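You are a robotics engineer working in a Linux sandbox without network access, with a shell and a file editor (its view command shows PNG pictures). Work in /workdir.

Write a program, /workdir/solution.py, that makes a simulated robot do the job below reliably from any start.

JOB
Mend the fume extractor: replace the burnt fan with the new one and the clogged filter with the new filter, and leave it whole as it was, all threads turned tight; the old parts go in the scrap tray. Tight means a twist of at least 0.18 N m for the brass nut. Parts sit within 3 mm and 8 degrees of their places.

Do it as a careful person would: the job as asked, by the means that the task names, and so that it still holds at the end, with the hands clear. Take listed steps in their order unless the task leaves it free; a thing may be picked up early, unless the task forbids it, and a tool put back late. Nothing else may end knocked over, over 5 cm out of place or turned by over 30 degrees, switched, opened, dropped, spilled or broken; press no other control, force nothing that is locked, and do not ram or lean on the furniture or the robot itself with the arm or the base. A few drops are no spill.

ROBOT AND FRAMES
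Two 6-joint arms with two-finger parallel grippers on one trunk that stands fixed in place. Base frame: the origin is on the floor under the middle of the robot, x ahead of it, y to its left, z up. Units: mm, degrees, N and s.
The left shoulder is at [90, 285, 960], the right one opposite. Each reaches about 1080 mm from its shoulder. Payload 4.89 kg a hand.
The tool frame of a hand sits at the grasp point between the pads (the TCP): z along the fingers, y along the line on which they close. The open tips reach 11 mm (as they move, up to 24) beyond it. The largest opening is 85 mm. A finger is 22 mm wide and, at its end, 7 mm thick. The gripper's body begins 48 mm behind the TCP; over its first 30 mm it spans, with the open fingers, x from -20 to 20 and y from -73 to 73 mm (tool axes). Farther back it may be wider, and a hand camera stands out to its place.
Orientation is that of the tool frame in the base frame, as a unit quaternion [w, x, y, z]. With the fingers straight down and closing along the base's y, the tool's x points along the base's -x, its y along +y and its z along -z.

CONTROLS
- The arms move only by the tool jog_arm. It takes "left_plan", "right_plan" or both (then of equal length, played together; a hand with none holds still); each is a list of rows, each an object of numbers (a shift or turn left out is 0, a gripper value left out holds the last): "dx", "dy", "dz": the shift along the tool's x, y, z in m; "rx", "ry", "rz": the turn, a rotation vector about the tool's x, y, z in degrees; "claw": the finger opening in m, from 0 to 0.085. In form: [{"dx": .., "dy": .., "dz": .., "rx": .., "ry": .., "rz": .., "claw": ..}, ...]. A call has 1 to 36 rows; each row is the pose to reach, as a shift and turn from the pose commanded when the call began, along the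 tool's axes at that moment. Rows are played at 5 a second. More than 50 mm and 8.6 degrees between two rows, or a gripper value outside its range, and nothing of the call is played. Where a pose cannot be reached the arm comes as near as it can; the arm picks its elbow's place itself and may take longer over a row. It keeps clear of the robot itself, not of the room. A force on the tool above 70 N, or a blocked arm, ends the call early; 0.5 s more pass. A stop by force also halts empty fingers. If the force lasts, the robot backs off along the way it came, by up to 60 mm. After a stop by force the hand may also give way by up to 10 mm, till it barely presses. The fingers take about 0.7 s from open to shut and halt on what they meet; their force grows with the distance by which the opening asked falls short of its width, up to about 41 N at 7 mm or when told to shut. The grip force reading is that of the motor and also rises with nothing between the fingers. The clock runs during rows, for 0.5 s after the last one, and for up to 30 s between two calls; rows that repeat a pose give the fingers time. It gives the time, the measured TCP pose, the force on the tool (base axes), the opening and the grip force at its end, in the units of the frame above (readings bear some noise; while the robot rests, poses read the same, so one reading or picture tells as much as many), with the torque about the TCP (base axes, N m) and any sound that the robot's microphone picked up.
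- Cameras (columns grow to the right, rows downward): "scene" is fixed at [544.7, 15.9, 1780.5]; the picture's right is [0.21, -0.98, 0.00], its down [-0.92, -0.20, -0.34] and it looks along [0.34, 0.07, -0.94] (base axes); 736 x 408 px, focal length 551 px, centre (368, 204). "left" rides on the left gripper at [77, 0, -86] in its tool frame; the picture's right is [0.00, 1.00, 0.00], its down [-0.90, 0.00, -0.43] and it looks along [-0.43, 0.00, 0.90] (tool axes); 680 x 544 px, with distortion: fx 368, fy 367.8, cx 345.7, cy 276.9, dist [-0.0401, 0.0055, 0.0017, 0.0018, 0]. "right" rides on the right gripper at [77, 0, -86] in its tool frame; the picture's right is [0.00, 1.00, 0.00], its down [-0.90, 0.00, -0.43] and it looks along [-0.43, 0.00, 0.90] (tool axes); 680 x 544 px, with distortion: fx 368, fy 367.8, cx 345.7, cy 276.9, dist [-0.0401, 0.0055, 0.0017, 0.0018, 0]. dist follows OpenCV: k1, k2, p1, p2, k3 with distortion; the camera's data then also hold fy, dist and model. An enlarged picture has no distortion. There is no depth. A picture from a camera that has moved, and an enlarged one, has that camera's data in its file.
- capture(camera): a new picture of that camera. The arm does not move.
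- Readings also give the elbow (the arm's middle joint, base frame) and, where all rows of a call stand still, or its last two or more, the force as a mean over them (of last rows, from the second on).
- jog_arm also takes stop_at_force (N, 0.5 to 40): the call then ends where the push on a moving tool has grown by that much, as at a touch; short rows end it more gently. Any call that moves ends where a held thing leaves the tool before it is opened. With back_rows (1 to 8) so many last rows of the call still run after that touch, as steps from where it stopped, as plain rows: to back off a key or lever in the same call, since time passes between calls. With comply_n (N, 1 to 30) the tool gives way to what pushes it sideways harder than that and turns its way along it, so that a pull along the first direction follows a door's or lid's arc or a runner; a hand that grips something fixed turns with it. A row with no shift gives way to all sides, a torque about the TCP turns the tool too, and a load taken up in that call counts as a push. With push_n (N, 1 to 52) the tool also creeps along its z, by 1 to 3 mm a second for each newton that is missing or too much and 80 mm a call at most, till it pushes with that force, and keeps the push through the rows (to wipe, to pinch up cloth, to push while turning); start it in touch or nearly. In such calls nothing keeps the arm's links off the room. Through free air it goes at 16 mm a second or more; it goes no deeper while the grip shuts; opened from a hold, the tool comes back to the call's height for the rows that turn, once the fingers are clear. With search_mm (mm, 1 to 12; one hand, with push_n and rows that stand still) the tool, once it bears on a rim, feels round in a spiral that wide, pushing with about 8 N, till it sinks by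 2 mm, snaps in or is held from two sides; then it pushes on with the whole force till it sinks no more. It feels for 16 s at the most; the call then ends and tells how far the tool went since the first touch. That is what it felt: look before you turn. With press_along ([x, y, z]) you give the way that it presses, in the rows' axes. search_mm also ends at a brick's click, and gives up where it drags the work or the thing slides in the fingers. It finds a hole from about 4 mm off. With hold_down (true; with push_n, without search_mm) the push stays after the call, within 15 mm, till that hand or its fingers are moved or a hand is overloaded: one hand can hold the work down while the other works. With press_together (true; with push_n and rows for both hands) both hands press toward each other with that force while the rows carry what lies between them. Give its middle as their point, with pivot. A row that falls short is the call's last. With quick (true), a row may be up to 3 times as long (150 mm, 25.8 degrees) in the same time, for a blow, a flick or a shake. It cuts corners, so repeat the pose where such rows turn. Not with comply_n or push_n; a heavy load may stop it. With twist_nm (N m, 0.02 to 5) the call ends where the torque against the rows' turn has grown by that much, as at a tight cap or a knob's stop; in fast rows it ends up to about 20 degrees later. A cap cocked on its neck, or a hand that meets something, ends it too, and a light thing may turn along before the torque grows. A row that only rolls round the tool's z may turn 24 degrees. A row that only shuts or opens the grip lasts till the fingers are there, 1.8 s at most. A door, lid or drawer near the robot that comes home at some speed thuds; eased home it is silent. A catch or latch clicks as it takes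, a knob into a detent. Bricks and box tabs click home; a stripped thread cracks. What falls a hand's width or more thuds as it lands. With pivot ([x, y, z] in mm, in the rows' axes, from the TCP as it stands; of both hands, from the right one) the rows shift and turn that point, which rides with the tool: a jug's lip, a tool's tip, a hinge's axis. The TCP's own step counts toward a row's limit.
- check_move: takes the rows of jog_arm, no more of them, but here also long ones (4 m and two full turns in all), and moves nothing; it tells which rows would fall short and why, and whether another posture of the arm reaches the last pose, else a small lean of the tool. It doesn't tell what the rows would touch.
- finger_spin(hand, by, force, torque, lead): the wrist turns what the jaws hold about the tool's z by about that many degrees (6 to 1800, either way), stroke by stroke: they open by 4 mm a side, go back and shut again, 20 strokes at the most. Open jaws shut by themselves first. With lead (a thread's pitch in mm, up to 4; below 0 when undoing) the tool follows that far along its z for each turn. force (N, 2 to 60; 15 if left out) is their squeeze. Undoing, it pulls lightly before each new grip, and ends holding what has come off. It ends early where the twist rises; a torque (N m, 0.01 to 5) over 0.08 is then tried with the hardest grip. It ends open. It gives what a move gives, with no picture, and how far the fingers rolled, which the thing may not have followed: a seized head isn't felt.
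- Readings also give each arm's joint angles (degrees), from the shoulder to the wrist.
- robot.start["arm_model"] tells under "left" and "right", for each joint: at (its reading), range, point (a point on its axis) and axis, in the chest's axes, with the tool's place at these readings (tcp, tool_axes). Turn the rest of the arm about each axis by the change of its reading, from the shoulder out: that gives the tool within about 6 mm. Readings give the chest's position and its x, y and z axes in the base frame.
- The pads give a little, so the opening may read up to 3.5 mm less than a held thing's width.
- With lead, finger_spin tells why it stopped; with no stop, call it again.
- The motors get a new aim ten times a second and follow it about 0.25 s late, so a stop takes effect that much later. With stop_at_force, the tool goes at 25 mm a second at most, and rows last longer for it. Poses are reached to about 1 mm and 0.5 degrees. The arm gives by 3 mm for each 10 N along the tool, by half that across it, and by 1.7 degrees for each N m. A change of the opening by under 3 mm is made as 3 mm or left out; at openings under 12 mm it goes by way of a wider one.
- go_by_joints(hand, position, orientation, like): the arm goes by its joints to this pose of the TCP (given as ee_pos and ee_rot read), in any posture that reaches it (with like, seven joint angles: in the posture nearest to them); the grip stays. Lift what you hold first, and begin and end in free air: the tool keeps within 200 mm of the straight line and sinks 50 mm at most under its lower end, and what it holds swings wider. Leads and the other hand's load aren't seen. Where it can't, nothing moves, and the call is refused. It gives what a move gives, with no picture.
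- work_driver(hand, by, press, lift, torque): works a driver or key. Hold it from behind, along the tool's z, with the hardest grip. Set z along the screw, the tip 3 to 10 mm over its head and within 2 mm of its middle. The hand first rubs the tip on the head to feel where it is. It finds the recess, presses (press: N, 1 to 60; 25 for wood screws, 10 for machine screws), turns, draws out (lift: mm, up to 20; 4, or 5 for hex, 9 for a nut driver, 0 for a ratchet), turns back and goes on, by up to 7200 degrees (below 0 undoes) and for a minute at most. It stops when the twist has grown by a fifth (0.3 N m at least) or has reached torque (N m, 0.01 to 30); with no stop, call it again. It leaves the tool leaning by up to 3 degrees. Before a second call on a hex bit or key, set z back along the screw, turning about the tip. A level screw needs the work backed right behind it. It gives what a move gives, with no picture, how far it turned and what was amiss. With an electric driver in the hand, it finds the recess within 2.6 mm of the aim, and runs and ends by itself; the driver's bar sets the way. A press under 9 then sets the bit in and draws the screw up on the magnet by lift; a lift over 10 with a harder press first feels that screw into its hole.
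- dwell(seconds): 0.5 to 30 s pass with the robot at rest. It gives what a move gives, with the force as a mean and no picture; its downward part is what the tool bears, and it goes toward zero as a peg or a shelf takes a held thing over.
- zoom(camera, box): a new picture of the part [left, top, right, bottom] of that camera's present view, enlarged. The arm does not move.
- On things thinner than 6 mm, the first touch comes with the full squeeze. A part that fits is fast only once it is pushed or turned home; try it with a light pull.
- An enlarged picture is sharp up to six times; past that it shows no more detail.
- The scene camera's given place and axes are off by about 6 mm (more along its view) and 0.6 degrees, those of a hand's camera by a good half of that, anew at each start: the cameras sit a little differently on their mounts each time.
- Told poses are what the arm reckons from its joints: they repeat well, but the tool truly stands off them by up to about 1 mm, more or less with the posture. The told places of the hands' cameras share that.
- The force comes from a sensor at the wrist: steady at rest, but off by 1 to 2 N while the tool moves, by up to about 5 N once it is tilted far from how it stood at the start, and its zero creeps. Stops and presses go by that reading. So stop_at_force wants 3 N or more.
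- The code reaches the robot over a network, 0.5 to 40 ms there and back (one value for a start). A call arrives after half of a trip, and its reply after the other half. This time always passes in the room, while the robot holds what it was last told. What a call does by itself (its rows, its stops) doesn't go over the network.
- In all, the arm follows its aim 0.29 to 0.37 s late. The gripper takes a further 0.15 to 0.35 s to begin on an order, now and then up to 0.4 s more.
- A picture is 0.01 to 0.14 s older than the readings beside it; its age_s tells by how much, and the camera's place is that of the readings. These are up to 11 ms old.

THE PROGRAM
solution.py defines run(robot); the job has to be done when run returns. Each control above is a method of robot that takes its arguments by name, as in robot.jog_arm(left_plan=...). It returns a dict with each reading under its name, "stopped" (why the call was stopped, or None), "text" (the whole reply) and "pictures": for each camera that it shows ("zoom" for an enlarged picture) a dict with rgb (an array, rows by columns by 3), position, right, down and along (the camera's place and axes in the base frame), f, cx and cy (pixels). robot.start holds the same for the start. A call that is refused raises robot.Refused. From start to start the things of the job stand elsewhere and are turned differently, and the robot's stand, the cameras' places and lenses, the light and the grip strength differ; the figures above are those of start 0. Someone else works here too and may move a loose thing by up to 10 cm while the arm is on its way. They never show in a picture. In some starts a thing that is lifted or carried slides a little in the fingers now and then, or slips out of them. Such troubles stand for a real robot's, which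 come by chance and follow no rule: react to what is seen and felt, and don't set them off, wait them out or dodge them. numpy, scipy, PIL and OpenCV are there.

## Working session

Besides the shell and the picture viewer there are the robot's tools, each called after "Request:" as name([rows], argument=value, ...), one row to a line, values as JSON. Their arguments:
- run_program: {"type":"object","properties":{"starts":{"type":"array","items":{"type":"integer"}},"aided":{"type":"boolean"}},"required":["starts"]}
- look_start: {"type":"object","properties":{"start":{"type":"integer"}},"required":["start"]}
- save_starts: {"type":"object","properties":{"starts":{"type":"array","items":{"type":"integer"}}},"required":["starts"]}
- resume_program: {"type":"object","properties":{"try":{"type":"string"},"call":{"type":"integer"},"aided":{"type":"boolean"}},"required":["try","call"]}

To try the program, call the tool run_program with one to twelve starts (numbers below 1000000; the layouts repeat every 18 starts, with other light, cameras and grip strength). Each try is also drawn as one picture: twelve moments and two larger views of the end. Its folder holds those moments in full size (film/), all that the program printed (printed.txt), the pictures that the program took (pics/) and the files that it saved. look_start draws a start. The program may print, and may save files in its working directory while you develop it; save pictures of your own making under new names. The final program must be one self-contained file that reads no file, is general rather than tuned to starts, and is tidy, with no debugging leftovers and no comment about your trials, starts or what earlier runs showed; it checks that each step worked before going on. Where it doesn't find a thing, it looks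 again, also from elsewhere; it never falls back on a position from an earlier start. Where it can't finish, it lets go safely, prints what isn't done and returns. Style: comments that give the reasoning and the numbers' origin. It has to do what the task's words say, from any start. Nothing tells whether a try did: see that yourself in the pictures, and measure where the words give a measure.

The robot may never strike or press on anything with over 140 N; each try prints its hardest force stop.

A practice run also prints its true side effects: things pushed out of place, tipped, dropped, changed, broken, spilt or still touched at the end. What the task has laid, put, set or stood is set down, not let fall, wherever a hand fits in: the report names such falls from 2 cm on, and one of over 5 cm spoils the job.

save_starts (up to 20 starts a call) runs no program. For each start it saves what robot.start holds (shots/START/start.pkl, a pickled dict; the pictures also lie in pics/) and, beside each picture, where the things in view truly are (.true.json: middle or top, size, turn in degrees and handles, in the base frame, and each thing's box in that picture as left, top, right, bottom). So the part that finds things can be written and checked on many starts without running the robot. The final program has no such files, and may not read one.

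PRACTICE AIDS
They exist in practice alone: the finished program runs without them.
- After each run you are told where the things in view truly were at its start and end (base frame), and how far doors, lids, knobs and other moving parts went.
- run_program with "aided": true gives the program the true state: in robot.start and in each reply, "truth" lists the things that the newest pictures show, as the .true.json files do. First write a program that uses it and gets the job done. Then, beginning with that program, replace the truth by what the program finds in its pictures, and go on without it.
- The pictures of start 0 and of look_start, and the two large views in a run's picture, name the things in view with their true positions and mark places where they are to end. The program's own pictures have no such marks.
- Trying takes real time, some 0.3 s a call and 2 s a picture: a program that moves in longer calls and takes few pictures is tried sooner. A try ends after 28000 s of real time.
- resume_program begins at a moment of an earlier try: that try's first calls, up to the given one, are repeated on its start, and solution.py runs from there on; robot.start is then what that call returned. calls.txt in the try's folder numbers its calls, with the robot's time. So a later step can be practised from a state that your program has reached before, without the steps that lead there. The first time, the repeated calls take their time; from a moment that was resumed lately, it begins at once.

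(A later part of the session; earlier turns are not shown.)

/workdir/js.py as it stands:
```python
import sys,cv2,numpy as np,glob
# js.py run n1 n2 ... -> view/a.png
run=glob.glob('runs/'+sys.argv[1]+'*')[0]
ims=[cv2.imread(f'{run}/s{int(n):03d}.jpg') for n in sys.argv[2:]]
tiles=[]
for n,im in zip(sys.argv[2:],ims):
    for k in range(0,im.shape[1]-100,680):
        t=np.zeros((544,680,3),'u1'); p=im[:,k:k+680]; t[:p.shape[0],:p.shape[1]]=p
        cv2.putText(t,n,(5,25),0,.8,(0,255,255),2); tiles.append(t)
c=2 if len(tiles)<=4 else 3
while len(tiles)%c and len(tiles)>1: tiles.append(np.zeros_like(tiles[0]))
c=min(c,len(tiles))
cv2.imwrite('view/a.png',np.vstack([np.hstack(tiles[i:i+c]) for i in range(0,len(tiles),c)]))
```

Request:
run_program(starts=[72,73,75,76,77,78,79,81])

```text
start 72: the program ran to its end; ended at 1535 s after 466 calls; force stops 0; side effects: none; picture: runs/030_start72/film.png
truly, at the start (base frame, mm): new fan middle [777.0, 346.0, 772.0], turned -139.0 degrees; fan duct middle [867.0, 50.0, 825.0], turned -90.0 degrees; new filter middle [899.0, 231.0, 770.0], turned -99.0 degrees; intake grille middle [867.0, 50.0, 853.0], turned -90.0 degrees; brass nut middle [867.0, 95.0, 866.0], turned -90.0 degrees; brass nut middle [867.0, 5.0, 866.0], turned -90.0 degrees; burnt fan middle [867.0, 50.0, 808.0], turned -90.0 degrees; clogged filter middle [867.0, 50.0, 840.0], turned -90.0 degrees; scrap top [887.0, -220.0, 766.0], turned -90.0 degrees
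truly, at the end (base frame, mm): new fan middle [866.0, 49.0, 808.0], turned -180.0 degrees; fan duct middle [866.0, 50.0, 825.0], turned -89.0 degrees; new filter middle [866.0, 50.0, 840.0], turned -89.0 degrees; intake grille middle [866.0, 49.0, 853.0], turned -90.0 degrees; brass nut middle [866.0, 94.0, 866.0], turned 28.0 degrees; brass nut middle [866.0, 4.0, 866.0], turned -129.0 degrees; burnt fan middle [888.0, -152.0, 776.0], turned -90.0 degrees; clogged filter middle [888.0, -255.0, 774.0], turned -90.0 degrees; scrap top [887.0, -220.0, 766.0], turned -90.0 degrees; blue press top middle [831.0, -443.0, 850.0], turned to 0.0 degrees (shut 0.0, open 20.0); gel bottle cap middle [831.0, -443.0, 836.0], turned 154.0 degrees
truly, parts that move: blue press top turns from 0 (shut) to 20 (open) degrees: 0 at the start, 0 to 0 on the way, 0 at the end
The extractor is mended.

start 73: the program ran to its end; ended at 1469 s after 467 calls; force stops 0; side effects: none; picture: runs/030_start73/film.png
truly, at the start (base frame, mm): new fan middle [706.0, 200.0, 772.0], turned -132.0 degrees; fan duct middle [817.0, -50.0, 825.0], turned -90.0 degrees; new filter middle [827.0, 155.0, 770.0], turned 122.0 degrees; intake grille middle [817.0, -50.0, 853.0], turned -90.0 degrees; brass nut middle [817.0, -5.0, 866.0], turned -90.0 degrees; brass nut middle [817.0, -95.0, 866.0], turned -90.0 degrees; burnt fan middle [817.0, -50.0, 808.0], turned -90.0 degrees; clogged filter middle [817.0, -50.0, 840.0], turned -90.0 degrees; scrap top [837.0, -320.0, 766.0], turned -90.0 degrees
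truly, at the end (base frame, mm): new fan middle [817.0, -50.0, 808.0], turned -90.0 degrees; fan duct middle [817.0, -51.0, 825.0], turned -90.0 degrees; new filter middle [817.0, -51.0, 840.0], turned 90.0 degrees; intake grille middle [817.0, -50.0, 853.0], turned -90.0 degrees; brass nut middle [817.0, -6.0, 866.0], turned -122.0 degrees; brass nut middle [816.0, -96.0, 866.0], turned -28.0 degrees; burnt fan middle [837.0, -387.0, 776.0], turned -90.0 degrees; clogged filter middle [837.0, -285.0, 774.0], turned -90.0 degrees; scrap top [837.0, -320.0, 766.0], turned -90.0 degrees; blue press top middle [781.0, -543.0, 850.0], turned to 0.0 degrees (shut 0.0, open 20.0); gel bottle cap middle [781.0, -543.0, 836.0], turned 154.0 degrees; hand gel bottle middle [781.0, -543.0, 794.0], turned 154.0 degrees
truly, parts that move: blue press top turns from 0 (shut) to 20 (open) degrees: 0 at the start, 0 to 0 on the way, 0 at the end; test button slides from 0 (shut) to 2 (open) mm: -0 at the start, -0 to -0 on the way, -0 at the end; battery tester lid turns from 0 (shut) to 125 (open) degrees: -0 at the start, -0 to -0 on the way, -0 at the end; battery charger lid turns from 0 (shut) to 125 (open) degrees: -0 at the start, -0 to -0 on the way, -0 at the end
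The extractor is mended.

start 75: the program ran to its end; ended at 1537 s after 488 calls; force stops 0; side effects: none; picture: runs/030_start75/film.png
truly, at the start (base frame, mm): new fan middle [809.0, 113.0, 772.0], turned -162.0 degrees; fan duct middle [817.0, -50.0, 825.0], turned -90.0 degrees; new filter middle [840.0, 274.0, 770.0], turned 57.0 degrees; intake grille middle [817.0, -50.0, 853.0], turned -90.0 degrees; brass nut middle [817.0, -5.0, 866.0], turned -90.0 degrees; brass nut middle [817.0, -95.0, 866.0], turned -90.0 degrees; burnt fan middle [817.0, -50.0, 808.0], turned -90.0 degrees; clogged filter middle [817.0, -50.0, 840.0], turned -90.0 degrees; scrap top [837.0, -320.0, 766.0], turned -90.0 degrees; project board middle [782.0, -50.0, 756.0], turned -90.0 degrees; extractor case middle [817.0, -50.0, 816.0], turned -90.0 degrees; blue press top middle [781.0, -543.0, 850.0], turned to 0.0 degrees (shut 0.0, open 20.0); gel bottle cap middle [781.0, -543.0, 836.0], turned 154.0 degrees
truly, at the end (base frame, mm): new fan middle [817.0, -50.0, 808.0], turned 179.0 degrees; fan duct middle [817.0, -50.0, 825.0], turned -91.0 degrees; new filter middle [817.0, -50.0, 840.0], turned 89.0 degrees; intake grille middle [817.0, -50.0, 853.0], turned -91.0 degrees; brass nut middle [817.0, -5.0, 866.0], turned -122.0 degrees; brass nut middle [816.0, -95.0, 866.0], turned -26.0 degrees; burnt fan middle [836.0, -254.0, 776.0], turned -91.0 degrees; clogged filter middle [837.0, -357.0, 774.0], turned -90.0 degrees; scrap top [837.0, -320.0, 766.0], turned -90.0 degrees; blue press top middle [781.0, -543.0, 850.0], turned to 0.0 degrees (shut 0.0, open 20.0); gel bottle cap middle [781.0, -543.0, 836.0], turned 154.0 degrees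; hand gel bottle middle [781.0, -543.0, 794.0], turned 154.0 degrees
truly, parts that move: blue press top turns from 0 (shut) to 20 (open) degrees: 0 at the start, 0 to 0 on the way, 0 at the end
Trying again: the grille slipped out of the fingers.
The extractor is mended.

start 76: the program ran to its end; ended at 1634 s after 514 calls; force stops 0; side effects: none; picture: runs/030_start76/film.png
truly, at the start (base frame, mm): new fan middle [922.0, 178.0, 772.0], turned -29.0 degrees; fan duct middle [867.0, 50.0, 825.0], turned -90.0 degrees; new filter middle [762.0, 195.0, 770.0], turned 179.0 degrees; intake grille middle [867.0, 50.0, 853.0], turned -90.0 degrees; brass nut middle [867.0, 95.0, 866.0], turned -90.0 degrees; brass nut middle [867.0, 5.0, 866.0], turned -90.0 degrees; burnt fan middle [867.0, 50.0, 808.0], turned -90.0 degrees; clogged filter middle [867.0, 50.0, 840.0], turned -90.0 degrees; scrap top [887.0, -220.0, 766.0], turned -90.0 degrees; gel bottle cap middle [831.0, -443.0, 836.0], turned 154.0 degrees
truly, at the end (base frame, mm): new fan middle [867.0, 50.0, 808.0], turned -90.0 degrees; fan duct middle [867.0, 50.0, 825.0], turned -90.0 degrees; new filter middle [867.0, 50.0, 840.0], turned 90.0 degrees; intake grille middle [867.0, 50.0, 853.0], turned -89.0 degrees; brass nut middle [866.0, 95.0, 866.0], turned -104.0 degrees; brass nut middle [866.0, 5.0, 866.0], turned 23.0 degrees; burnt fan middle [887.0, -288.0, 776.0], turned -90.0 degrees; clogged filter middle [886.0, -182.0, 774.0], turned -90.0 degrees; scrap top [887.0, -220.0, 766.0], turned -90.0 degrees; blue press top middle [831.0, -443.0, 850.0], turned to 0.0 degrees (shut 0.0, open 20.0); gel bottle cap middle [831.0, -443.0, 836.0],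 turned 154.0 degrees
truly, parts that move: blue press top turns from 0 (shut) to 20 (open) degrees: 0 at the start, 0 to 0 on the way, 0 at the end
Trying again: the burnt fan is not where it was.
The extractor is mended.

start 77: the program ran to its end; ended at 1473 s after 460 calls; force stops 0; side effects: none; picture: runs/030_start77/film.png
truly, at the start (base frame, mm): new fan middle [616.0, 80.0, 772.0], turned 22.0 degrees; fan duct middle [717.0, 0.0, 825.0], turned -90.0 degrees; new filter middle [613.0, 246.0, 770.0], turned 124.0 degrees; intake grille middle [717.0, 0.0, 853.0], turned -90.0 degrees; brass nut middle [717.0, 45.0, 866.0], turned -90.0 degrees; brass nut middle [717.0, -45.0, 866.0], turned -90.0 degrees; burnt fan middle [717.0, 0.0, 808.0], turned -90.0 degrees; clogged filter middle [717.0, 0.0, 840.0], turned -90.0 degrees; scrap top [737.0, -270.0, 766.0], turned -90.0 degrees; scrap tray middle [737.0, -270.0, 774.0], turned -90.0 degrees; extractor case middle [717.0, 0.0, 816.0], turned -90.0 degrees; blue press top middle [681.0, -493.0, 850.0], turned to 0.0 degrees (shut 0.0, open 20.0); gel bottle cap middle [681.0, -493.0, 836.0], turned 154.0 degrees; project board middle [682.0, 0.0, 756.0], turned -90.0 degrees
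truly, at the end (base frame, mm): new fan middle [717.0, 0.0, 808.0], turned 0.0 degrees; fan duct middle [717.0, 0.0, 825.0], turned -90.0 degrees; new filter middle [717.0, 0.0, 840.0], turned 90.0 degrees; intake grille middle [717.0, 0.0, 853.0], turned -90.0 degrees; brass nut middle [717.0, 45.0, 866.0], turned -123.0 degrees; brass nut middle [716.0, -45.0, 866.0], turned 6.0 degrees; burnt fan middle [736.0, -338.0, 776.0], turned -90.0 degrees; clogged filter middle [737.0, -235.0, 774.0], turned -90.0 degrees; scrap top [737.0, -270.0, 766.0], turned -90.0 degrees; blue press top middle [681.0, -493.0, 850.0], turned to 0.0 degrees (shut 0.0, open 20.0); gel bottle cap middle [681.0, -493.0, 836.0], turned 154.0 degrees; hand gel bottle middle [681.0, -493.0, 794.0], turned 154.0 degrees
truly, parts that move: blue press top turns from 0 (shut) to 20 (open) degrees: 0 at the start, 0 to 0 on the way, 0 at the end
The extractor is mended.

start 78: the program ran to its end; ended at 1477 s after 465 calls; force stops 0; side effects: none; picture: runs/030_start78/film.png
truly, at the start (base frame, mm): new fan middle [551.0, -93.0, 772.0], turned 2.0 degrees; fan duct middle [667.0, -100.0, 825.0], turned -90.0 degrees; new filter middle [579.0, 83.0, 770.0], turned -97.0 degrees; intake grille middle [667.0, -100.0, 853.0], turned -90.0 degrees; brass nut middle [667.0, -55.0, 866.0], turned -90.0 degrees; brass nut middle [667.0, -145.0, 866.0], turned -90.0 degrees; burnt fan middle [667.0, -100.0, 808.0], turned -90.0 degrees; clogged filter middle [667.0, -100.0, 840.0], turned -90.0 degrees; scrap top [687.0, -370.0, 766.0], turned -90.0 degrees; blue press top middle [631.0, -593.0, 850.0], turned to 0.0 degrees (shut 0.0, open 20.0); gel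 bottle cap middle [631.0, -593.0, 836.0], turned 154.0 degrees; scrap tray middle [687.0, -370.0, 774.0], turned -90.0 degrees; hand gel bottle middle [631.0, -593.0, 794.0], turned 154.0 degrees; extractor case middle [667.0, -100.0, 816.0], turned -90.0 degrees; rechargeable battery middle [787.0, 79.0, 778.0], turned 95.0 degrees; rechargeable battery middle [787.0, 115.0, 778.0], turned 58.0 degrees
truly, at the end (base frame, mm): new fan middle [666.0, -101.0, 808.0], turned 0.0 degrees; fan duct middle [667.0, -100.0, 825.0], turned -91.0 degrees; new filter middle [667.0, -101.0, 840.0], turned -90.0 degrees; intake grille middle [667.0, -101.0, 853.0], turned -90.0 degrees; brass nut middle [667.0, -56.0, 866.0], turned -120.0 degrees; brass nut middle [666.0, -146.0, 866.0], turned -60.0 degrees; burnt fan middle [687.0, -437.0, 776.0], turned -90.0 degrees; clogged filter middle [686.0, -334.0, 774.0], turned -90.0 degrees; scrap top [687.0, -370.0, 766.0], turned -90.0 degrees; blue press top middle [631.0, -593.0, 850.0], turned to 0.0 degrees (shut 0.0, open 20.0); gel bottle cap middle [631.0, -593.0, 836.0], turned 154.0 degrees; hand gel bottle middle [631.0, -593.0, 794.0], turned 154.0 degrees; scrap tray middle [687.0, -370.0, 774.0], turned -90.0 degrees
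truly, parts that move: blue press top turns from 0 (shut) to 20 (open) degrees: 0 at the start, 0 to 0 on the way, 0 at the end
The extractor is mended.

start 79: the program ran to its end; ended at 1529 s after 459 calls; force stops 0; side effects: none; picture: runs/030_start79/film.png
truly, at the start (base frame, mm): new fan middle [608.0, 82.0, 772.0], turned -133.0 degrees; fan duct middle [717.0, 0.0, 825.0], turned -90.0 degrees; new filter middle [676.0, 264.0, 770.0], turned -88.0 degrees; intake grille middle [717.0, 0.0, 853.0], turned -90.0 degrees; brass nut middle [717.0, 45.0, 866.0], turned -90.0 degrees; brass nut middle [717.0, -45.0, 866.0], turned -90.0 degrees; burnt fan middle [717.0, 0.0, 808.0], turned -90.0 degrees; clogged filter middle [717.0, 0.0, 840.0], turned -90.0 degrees; scrap top [737.0, -270.0, 766.0], turned -90.0 degrees; blue press top middle [681.0, -493.0, 850.0], turned to 0.0 degrees (shut 0.0, open 20.0); scrap tray middle [737.0, -270.0, 774.0], turned -90.0 degrees; gel bottle cap middle [681.0, -493.0, 836.0], turned 154.0 degrees; hand gel bottle middle [681.0, -493.0, 794.0], turned 154.0 degrees; extractor case middle [717.0, 0.0, 816.0], turned -90.0 degrees; project board middle [682.0, 0.0, 756.0], turned -90.0 degrees; rechargeable battery middle [837.0, 251.0, 778.0], turned 21.0 degrees
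truly, at the end (base frame, mm): new fan middle [718.0, 0.0, 808.0], turned -179.0 degrees; fan duct middle [717.0, 0.0, 825.0], turned -90.0 degrees; new filter middle [717.0, -1.0, 840.0], turned -90.0 degrees; intake grille middle [717.0, 0.0, 853.0], turned -90.0 degrees; brass nut middle [717.0, 45.0, 866.0], turned -99.0 degrees; brass nut middle [717.0, -45.0, 866.0], turned 3.0 degrees; burnt fan middle [738.0, -337.0, 776.0], turned -90.0 degrees; clogged filter middle [737.0, -234.0, 774.0], turned -90.0 degrees; scrap top [737.0, -270.0, 766.0], turned -90.0 degrees; blue press top middle [681.0, -493.0, 850.0], turned to 0.0 degrees (shut 0.0, open 20.0); gel bottle cap middle [681.0, -493.0, 836.0], turned 154.0 degrees; hand gel bottle middle [681.0, -493.0, 794.0], turned 154.0 degrees
truly, parts that move: blue press top turns from 0 (shut) to 20 (open) degrees: 0 at the start, 0 to 0 on the way, 0 at the end
Trying again: the duct slipped out of the fingers.
The extractor is mended.

start 81: the program ran to its end; ended at 1561 s after 490 calls; force stops 0; side effects: none; picture: runs/030_start81/film.png
truly, at the start (base frame, mm): new fan middle [922.0, 198.0, 769.0], turned -30.0 degrees; fan duct middle [817.0, 100.0, 825.0], turned -90.0 degrees; new filter middle [841.0, 425.0, 770.0], turned -114.0 degrees; intake grille middle [817.0, 100.0, 853.0], turned -90.0 degrees; brass nut middle [817.0, 145.0, 866.0], turned -90.0 degrees; brass nut middle [817.0, 55.0, 866.0], turned -90.0 degrees; burnt fan middle [817.0, 100.0, 808.0], turned -90.0 degrees; clogged filter middle [817.0, 100.0, 840.0], turned -90.0 degrees; scrap top [837.0, -170.0, 766.0], turned -90.0 degrees; blue press top middle [781.0, -393.0, 850.0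], turned to 0.0 degrees (shut 0.0, open 20.0); gel bottle cap middle [781.0, -393.0, 836.0], turned 154.0 degrees; scrap tray middle [837.0, -170.0, 774.0], turned -90.0 degrees
truly, at the end (base frame, mm): new fan middle [816.0, 100.0, 808.0], turned -90.0 degrees; fan duct middle [816.0, 101.0, 825.0], turned -90.0 degrees; new filter middle [816.0, 100.0, 840.0], turned -90.0 degrees; intake grille middle [816.0, 100.0, 853.0], turned -90.0 degrees; brass nut middle [816.0, 145.0, 866.0], turned 3.0 degrees; brass nut middle [816.0, 55.0, 866.0], turned -117.0 degrees; burnt fan middle [837.0, -103.0, 776.0], turned -90.0 degrees; clogged filter middle [836.0, -205.0, 774.0], turned -90.0 degrees; scrap top [837.0, -170.0, 766.0], turned -90.0 degrees; blue press top middle [781.0, -393.0, 850.0], turned to 0.0 degrees (shut 0.0, open 20.0); gel bottle cap middle [781.0, -393.0, 836.0], turned 154.0 degrees; hand gel bottle middle [781.0, -393.0, 794.0], turned 154.0 degrees
truly, parts that move: blue press top turns from 0 (shut) to 20 (open) degrees: 0 at the start, 0 to 0 on the way, 0 at the end; test button slides from 0 (shut) to 2 (open) mm: -0 at the start, -0 to -0 on the way, -0 at the end
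Trying again: the new filter is not where it was.
The extractor is mended.
```

```bash
cd /workdir && cp solution.py sol_030_dbg.py && cp -r src src_030b && for s in 75 76 79 81; do echo "== $s"; grep -E "!!!!!|HUNTED|PUSH|>>>>>|BAD" runs/030_start$s/log.txt | head -20; done; for s in 72 73 77 78; do echo "== $s"; grep -E "!!!!!|HUNTED|PUSH|>>>>>|BAD" runs/030_start$s/log.txt | head -20; done
```

```text
== 75
   #19 spot red 210 [967.6 219.  765.6] y-90.2 t0.0 s0.82 n137 c0.00 q0.66 BAD | from [932.9  92.3 774.7]
   #21 spot white 112 [ 721.5 -396.8  777.8] y0.0 t0.0 s0.27 n49 c0.93 q0.20 BAD | from [ 744.5 -523.5  770.7]
   #23 spot white 112 [ 720.1 -413.7  774.9] y-0.0 t0.0 s0.26 n45 c0.72 q0.21 BAD | from [ 785.9 -410.4  770.7]
   #25 spot white 112 [784.6 -64.2 756.2] y90.7 t0.0 s0.49 n29 c0.74 q0.39 BAD | from [ 625.1 -298.5  770.7]
   #26 spot white 112 [789.4 -98.3 768. ] y104.9 t36.5 s0.45 n39 c1.00 q0.35 BAD | from [ 622.6 -299.   783.8]
   #35 spot blue 50 [ 576.3 -180.8  766.8] y-32.6 t86.3 s0.59 n38 c1.00 q0.51 BAD | from [ 675.3 -217.6  780.4]
   #38 spot blue 50 [810.6 115.8 776.2] y-66.6 t0.0 s0.42 n74 c1.00 q0.36 BAD | from [808.   81.2 772.7]
!!!!! Trying again: the grille slipped out of the fingers.
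!!!!! The extractor is mended.
== 76
   #19 spot red 210 [861.6  22.3 773.8] y89.2 t0.0 s0.57 n132 c0.00 q0.51 BAD | from [939.5 -18.8 774.8]
   #23 spot white 112 [ 684.3 -252.2  787.8] y90.4 t0.0 s0.53 n80 c1.00 q0.31 BAD | from [731.  -57.7 770.8]
   #34 spot blue 50 [631.6 -18.1 768.7] y166.2 t51.3 s0.62 n40 c0.95 q0.33 BAD | from [636.9 -39.6 780.3]
   #225 track brown 50 [ 887.7 -287.   776.8] y-90.0 t0.0 s0.55 n96 c1.00 q0.50 BAD | from [ 886.9 -287.4  776.8]
!!!!! Trying again: the burnt fan is not where it was.
   #226 spot brown 50 [ 857.9 -296.3  756.9] y-75.1 t0.0 s0.37 n65 c0.99 q0.24 BAD | from [ 827.3 -279.9  772.8]
   #228 confirm brown 50 [ 927.9 -159.7  768.2] y-61.5 t72.0 s0.41 n86 c1.00 q0.19 BAD | from [ 928.2 -160.2  769.2]
   #229 confirm brown 50 [ 916.8 -129.6  768.1] y95.4 t39.1 s0.35 n107 c0.98 q0.22 BAD | from [ 926.1 -169.3  755.2]
   #231 confirm brown 50 [ 916.  -137.4  767.8] y-92.1 t155.9 s0.40 n72 c1.00 q0.25 BAD | from [ 943.3 -194.3  755.2]
   #239 confirm brown 50 [ 888.4 -276.2  765.3] y92.9 t82.3 s0.50 n64 c0.87 q0.35 BAD | from [ 883.4 -273.3  796.6]
!!!!! The extractor is mended.
== 79
   #17 spot red 210 [864.  283.7 784.8] y-90.2 t0.0 s0.65 n134 c0.00 q0.54 BAD | from [825.7 145.7 774.3]
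   #27 spot white 112 [ 577.3 -315.   753.7] y90.3 t0.0 s0.35 n64 c0.83 q0.25 BAD | from [ 532.5 -297.6  770.3]
   #29 spot white 112 [ 600.5 -281.2  781.5] y90.1 t0.0 s0.31 n57 c1.00 q0.17 BAD | from [560.4 -79.8 770.3]
   #30 spot white 112 [ 604.8 -206.4  799.7] y144.2 t49.0 s0.44 n35 c1.00 q0.26 BAD | from [558.3 -78.6 783.4]
!!!!! Trying again: the duct slipped out of the fingers.
!!!!! The extractor is mended.
== 81
   #17 spot red 210 [966.2 370.7 764.7] y-90.4 t0.0 s0.76 n144 c0.00 q0.64 BAD | from [939.8 237.2 774.1]
   #21 spot white 112 [ 747.5 -303.5  779.1] y89.8 t0.0 s0.49 n31 c1.00 q0.32 BAD | from [708.1  41.6 770.1]
   #22 spot white 112 [668.8 -37.9 771.8] y-102.9 t55.3 s0.52 n38 c1.00 q0.39 BAD | from [706.5  40.1 783.3]
   #27 spot white 112 [ 685.3 -200.8  766.9] y90.0 t0.0 s0.15 n28 c0.99 q0.10 BAD | from [629.2 143.  770.1]
   #28 spot white 112 [ 753.3 -219.9  805. ] y89.2 t26.6 s0.49 n39 c0.81 q0.44 BAD | from [627.8 142.9 783.3]
   #29 spot white 112 [ 692.7 -238.2  776.7] y-89.7 t0.0 s0.27 n50 c0.73 q0.22 BAD | from [ 630.1 -159.5  770.1]
   #30 spot white 112 [ 670.4 -165.2  772.4] y-111.2 t54.5 s0.47 n38 c0.98 q0.31 BAD | from [ 627.7 -160.6  783.3]
   #32 spot blue 50 [925.  200.1 768.5] y-32.1 t0.0 s0.47 n46 c1.00 q0.37 BAD | from [904.3 166.2 772.1]
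   #34 spot blue 50 [921.5 199.3 767.6] y-24.7 t0.0 s0.39 n69 c0.95 q0.35 BAD | from [930.4 181.3 772.1]
   #36 spot blue 50 [926.1 183.6 750.7] y-29.5 t0.0 s0.39 n69 c0.93 q0.32 BAD | from [920.1 173.2 772.1]
   #39 spot blue 50 [582.4 -74.6 755.5] y177.4 t54.1 s0.56 n36 c1.00 q0.38 BAD | from [854.5 -46.1 778.9]
   #136 track white 112 [812.6 441.7 770. ] y63.8 t0.0 s0.26 n41 c0.15 q0.11 BAD | from [840.4 425.4 770. ]
!!!!! Trying again: the new filter is not where it was.
!!!!! The extractor is mended.
== 72
   #17 spot red 210 [1018.1  362.9  757.7] y89.9 t0.0 s0.79 n134 c0.00 q0.67 BAD | from [993.1 196.  774.1]
   #27 spot white 112 [ 741.4 -267.4  779.5] y89.8 t0.0 s0.34 n62 c1.00 q0.20 BAD | from [ 779.4 -108.2  770.1]
   #29 spot white 112 [ 735.1 -295.6  765.2] y-89.9 t0.0 s0.39 n71 c0.81 q0.29 BAD | from [ 744.9 -225.6  770.1]
   #30 spot white 112 [ 732.8 -298.8  761.8] y-91.1 t2.0 s0.37 n68 c0.81 q0.28 BAD | from [ 743.3 -226.9  783.3]
!!!!! The extractor is mended.
== 73
   #16 spot red 210 [810.6 -89.4 771.3] y89.7 t0.0 s0.75 n196 c0.00 q0.55 BAD | from [ 828.6 -115.1  774.2]
   #17 spot red 210 [968.3 219.8 765.3] y89.7 t0.0 s0.79 n149 c0.00 q0.61 BAD | from [937.1  77.7 774.2]
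   #27 spot white 112 [ 621.5 -279.1  767.6] y90.5 t0.0 s0.40 n72 c0.99 q0.25 BAD | from [ 977.1 -141.6  770.2]
   #29 spot white 112 [ 565.7 -522.   689.9] y90.2 t0.0 s0.49 n90 c1.00 q0.30 BAD | from [727.9 -81.5 770.2]
   #33 spot blue 50 [725.2 185.6 779.3] y145.5 t51.3 s0.73 n36 c1.00 q0.70 BAD | from [698.9 166.3 774. ]
   #39 spot blue 50 [ 643.2 -220.6  767.1] y152.4 t53.0 s0.59 n38 c1.00 q0.46 BAD | from [ 615.2 -170.2  779. ]
!!!!! The extractor is mended.
== 77
   #1 spot teal 112 [800.4  82.5 809.3] y-89.9 t0.0 s0.46 n95 c0.70 q0.42 BAD | from [685.5 -84.7 871. ]
   #17 spot red 210 [868.2 297.4 762.1] y-89.6 t0.0 s0.67 n134 c0.00 q0.46 BAD | from [839.4 116.5 774.2]
   #27 spot white 112 [ 588.7 -331.2  770.1] y90.3 t0.0 s0.30 n54 c0.78 q0.24 BAD | from [ 553.6 -345.1  770.2]
   #29 spot white 112 [ 486.3 -462.8  718.2] y90.4 t0.0 s0.40 n72 c0.35 q0.28 BAD | from [ 532.9 -281.7  770.2]
   #40 spot blue 50 [ 567.2 -130.5  811.8] y166.1 t53.7 s0.59 n38 c1.00 q0.42 BAD | from [ 515.2 -172.7  779.8]
!!!!! The extractor is mended.
== 78
   #1 spot teal 112 [748.7  -8.8 817.1] y-91.9 t0.0 s0.49 n102 c0.63 q0.45 BAD | from [ 463.2 -219.7  891. ]
   #19 spot red 210 [817.7 169.5 764.8] y-89.8 t0.0 s0.81 n135 c0.00 q0.62 BAD | from [784.2  35.9 774.3]
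   #23 spot white 112 [ 440.5 -490.1  726.1] y90.2 t0.0 s0.40 n73 c0.92 q0.25 BAD | from [ 511.4 -226.   770.3]
   #25 spot white 112 [ 468.2 -604.6  752.5] y109.8 t0.0 s0.20 n26 c0.84 q0.08 BAD | from [ 472.7 -334.8  770.3]
   #32 spot blue 50 [554.3 -91.4 778.1] y6.0 t0.0 s0.40 n71 c0.98 q0.36 BAD | from [ 527.4 -114.8  772.3]
   #33 spot blue 50 [553.3 -90.6 774.1] y92.8 t9.4 s0.52 n92 c0.96 q0.47 BAD | from [721.5 -32.4 779. ]
   #36 spot blue 50 [ 508.7 -259.5  799.2] y-95.2 t65.1 s0.59 n38 c1.00 q0.44 BAD | from [ 456.1 -201.   779.9]
   #195 track_by_top teal 112 [ 666.7 -101.2  853.3] y-90.5 t0.0 s0.68 n39 c0.69 q0.66 BAD | from [ 666.8 -101.   853.3]
!!!!! The extractor is mended.
```

View /workdir/runs/030_start76/film.png

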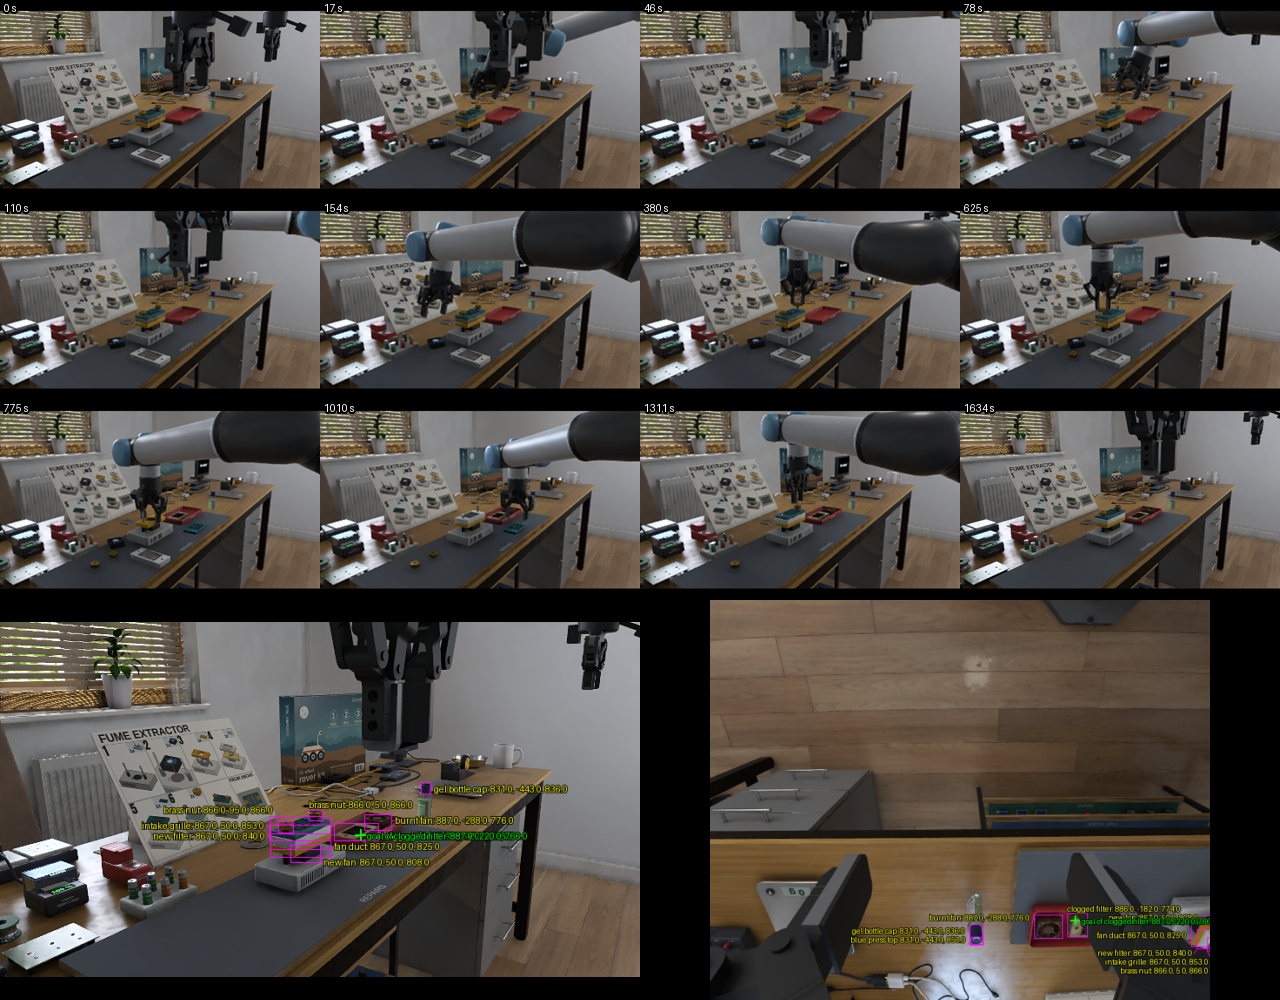

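```bash
cd /workdir && grep -nE "#22[0-9]|#23[0-9]|#24[0-5]|=====" runs/030_start76/log.txt | sed -n 1,60p; python js.py 030_start76 225 226 239 240 241 242
```

```text
3:===== survey [] 20:46:20 cpu 0
46:===== park ['first nut'] 20:48:59 cpu 28
91:===== park ['second nut'] 20:52:47 cpu 35
136:===== park ['grille'] 20:57:27 cpu 42
158:===== scrap ['clogged filter'] 20:58:05 cpu 47
184:===== park ['duct'] 20:59:01 cpu 58
206:===== scrap ['burnt fan'] 20:59:41 cpu 63
228:===== fit ['new fan'] 21:00:30 cpu 71
255:===== fit ['duct'] 21:01:07 cpu 75
293:===== fit ['new filter'] 21:01:59 cpu 82
321:===== fit ['grille'] 21:02:37 cpu 88
348:===== screw_on ['first nut'] 21:03:07 cpu 94
422:===== screw_on ['second nut'] 21:06:09 cpu 113
497:   #220 track yellow 26 [866.3  95.2 866.5] y-89.6 t0.0 s0.97 n78 c0.93 q0.89  | from [866.4  95.2 866.5]
504:   #221 track_by_top teal 112 [867.2  50.4 853.8] y-89.5 t0.5 s1.00 n72 c0.99 q0.98  | from [867.1  50.5 853.8]
505:   #222 track yellow 26 [866.3  95.3 866.2] y-89.6 t0.0 s0.96 n77 c0.93 q0.87  | from [866.4  95.2 866.5]
506:===== check_scrap [] 21:09:14 cpu 128
507:   #223 track red 210 [ 887.1 -220.1  774.8] y-89.7 t0.0 s0.86 n211 c0.91 q0.76  | from [ 887.6 -220.   774.8]
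508:   #224 track tan 112 [ 886.  -182.2  774.8] y-89.6 t0.0 s0.70 n127 c1.00 q0.70  | from [ 885.7 -182.5  774.8]
509:   #225 track brown 50 [ 887.7 -287.   776.8] y-90.0 t0.0 s0.55 n96 c1.00 q0.50 BAD | from [ 886.9 -287.4  776.8]
512:   #226 spot brown 50 [ 857.9 -296.3  756.9] y-75.1 t0.0 s0.37 n65 c0.99 q0.24 BAD | from [ 827.3 -279.9  772.8]
513:   #227 spot brown 50 [ 928.2 -160.2  769.2] y-61.6 t71.7 s0.69 n44 c0.99 q0.58  | from [ 825.6 -278.4  774.6]
514:   #228 confirm brown 50 [ 927.9 -159.7  768.2] y-61.5 t72.0 s0.41 n86 c1.00 q0.19 BAD | from [ 928.2 -160.2  769.2]
515:   #229 confirm brown 50 [ 916.8 -129.6  768.1] y95.4 t39.1 s0.35 n107 c0.98 q0.22 BAD | from [ 926.1 -169.3  755.2]
516:   #230 confirm brown 50 [ 925.2 -140.4  760.5] y-65.2 t98.1 s0.62 n76 c1.00 q0.51  | from [ 937.9 -184.1  769.3]
517:   #231 confirm brown 50 [ 916.  -137.4  767.8] y-92.1 t155.9 s0.40 n72 c1.00 q0.25 BAD | from [ 943.3 -194.3  755.2]
518:   #232 spot brown 50 [ 905.2 -202.2  838.3] y-90.3 t71.3 s0.81 n52 c1.00 q0.73  | from [ 862.5 -283.6  854.2]
519:   #233 spot brown 50 [ 844.3 -171.6  793. ] y90.7 t87.4 s0.75 n48 c1.00 q0.70  | from [ 870.5 -271.2  787.8]
520:   #234 spot brown 50 [ 888.2 -287.4  774.4] y-90.1 t2.2 s0.66 n116 c1.00 q0.61  | from [ 877.1 -278.3  810.6]
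521:   #235 spot brown 50 [ 846.9 -167.3  784.4] y168.6 t98.5 s0.77 n49 c0.99 q0.71  | from [ 860.4 -277.1  824.4]
522:   #236 spot brown 50 [ 888.4 -287.5  774.2] y-179.9 t175.6 s0.67 n75 c1.00 q0.64  | from [ 878.5 -279.5  810.6]
523:   #237 confirm brown 50 [ 887.7 -287.5  776.3] y-89.7 t0.8 s0.79 n278 c0.97 q0.71  | from [ 888.2 -287.4  774.4]
524:   #238 confirm brown 50 [ 887.7 -287.5  776.3] y90.3 t0.8 s0.78 n274 c0.97 q0.70  | from [ 885.4 -251.8  782.5]
525:   #239 confirm brown 50 [ 888.4 -276.2  765.3] y92.9 t82.3 s0.50 n64 c0.87 q0.35 BAD | from [ 883.4 -273.3  796.6]
526:   #240 confirm brown 50 [ 887.7 -287.5  776.5] y-89.7 t179.1 s0.80 n180 c1.00 q0.75  | from [ 901.1 -277.5  782.5]
527:   #241 track red 210 [ 887.5 -220.1  774.8] y-89.8 t0.0 s0.95 n172 c0.89 q0.90  | from [ 887.1 -220.1  774.8]
528:   #242 track tan 112 [ 886.5 -182.2  774.8] y-89.6 t0.0 s0.68 n121 c1.00 q0.68  | from [ 886.4 -182.2  774.8]
529:   #243 track brown 50 [ 888.1 -287.3  776.3] y-89.6 t0.0 s0.64 n112 c0.92 q0.59  | from [ 887.7 -287.4  776.3]
530:   #244 track brown 50 [ 888.3 -286.7  777.7] y-89.4 t0.8 s0.64 n113 c0.92 q0.59  | from [ 888.1 -287.3  776.3]
531:===== clear_hands [] 21:09:49 cpu 142
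```

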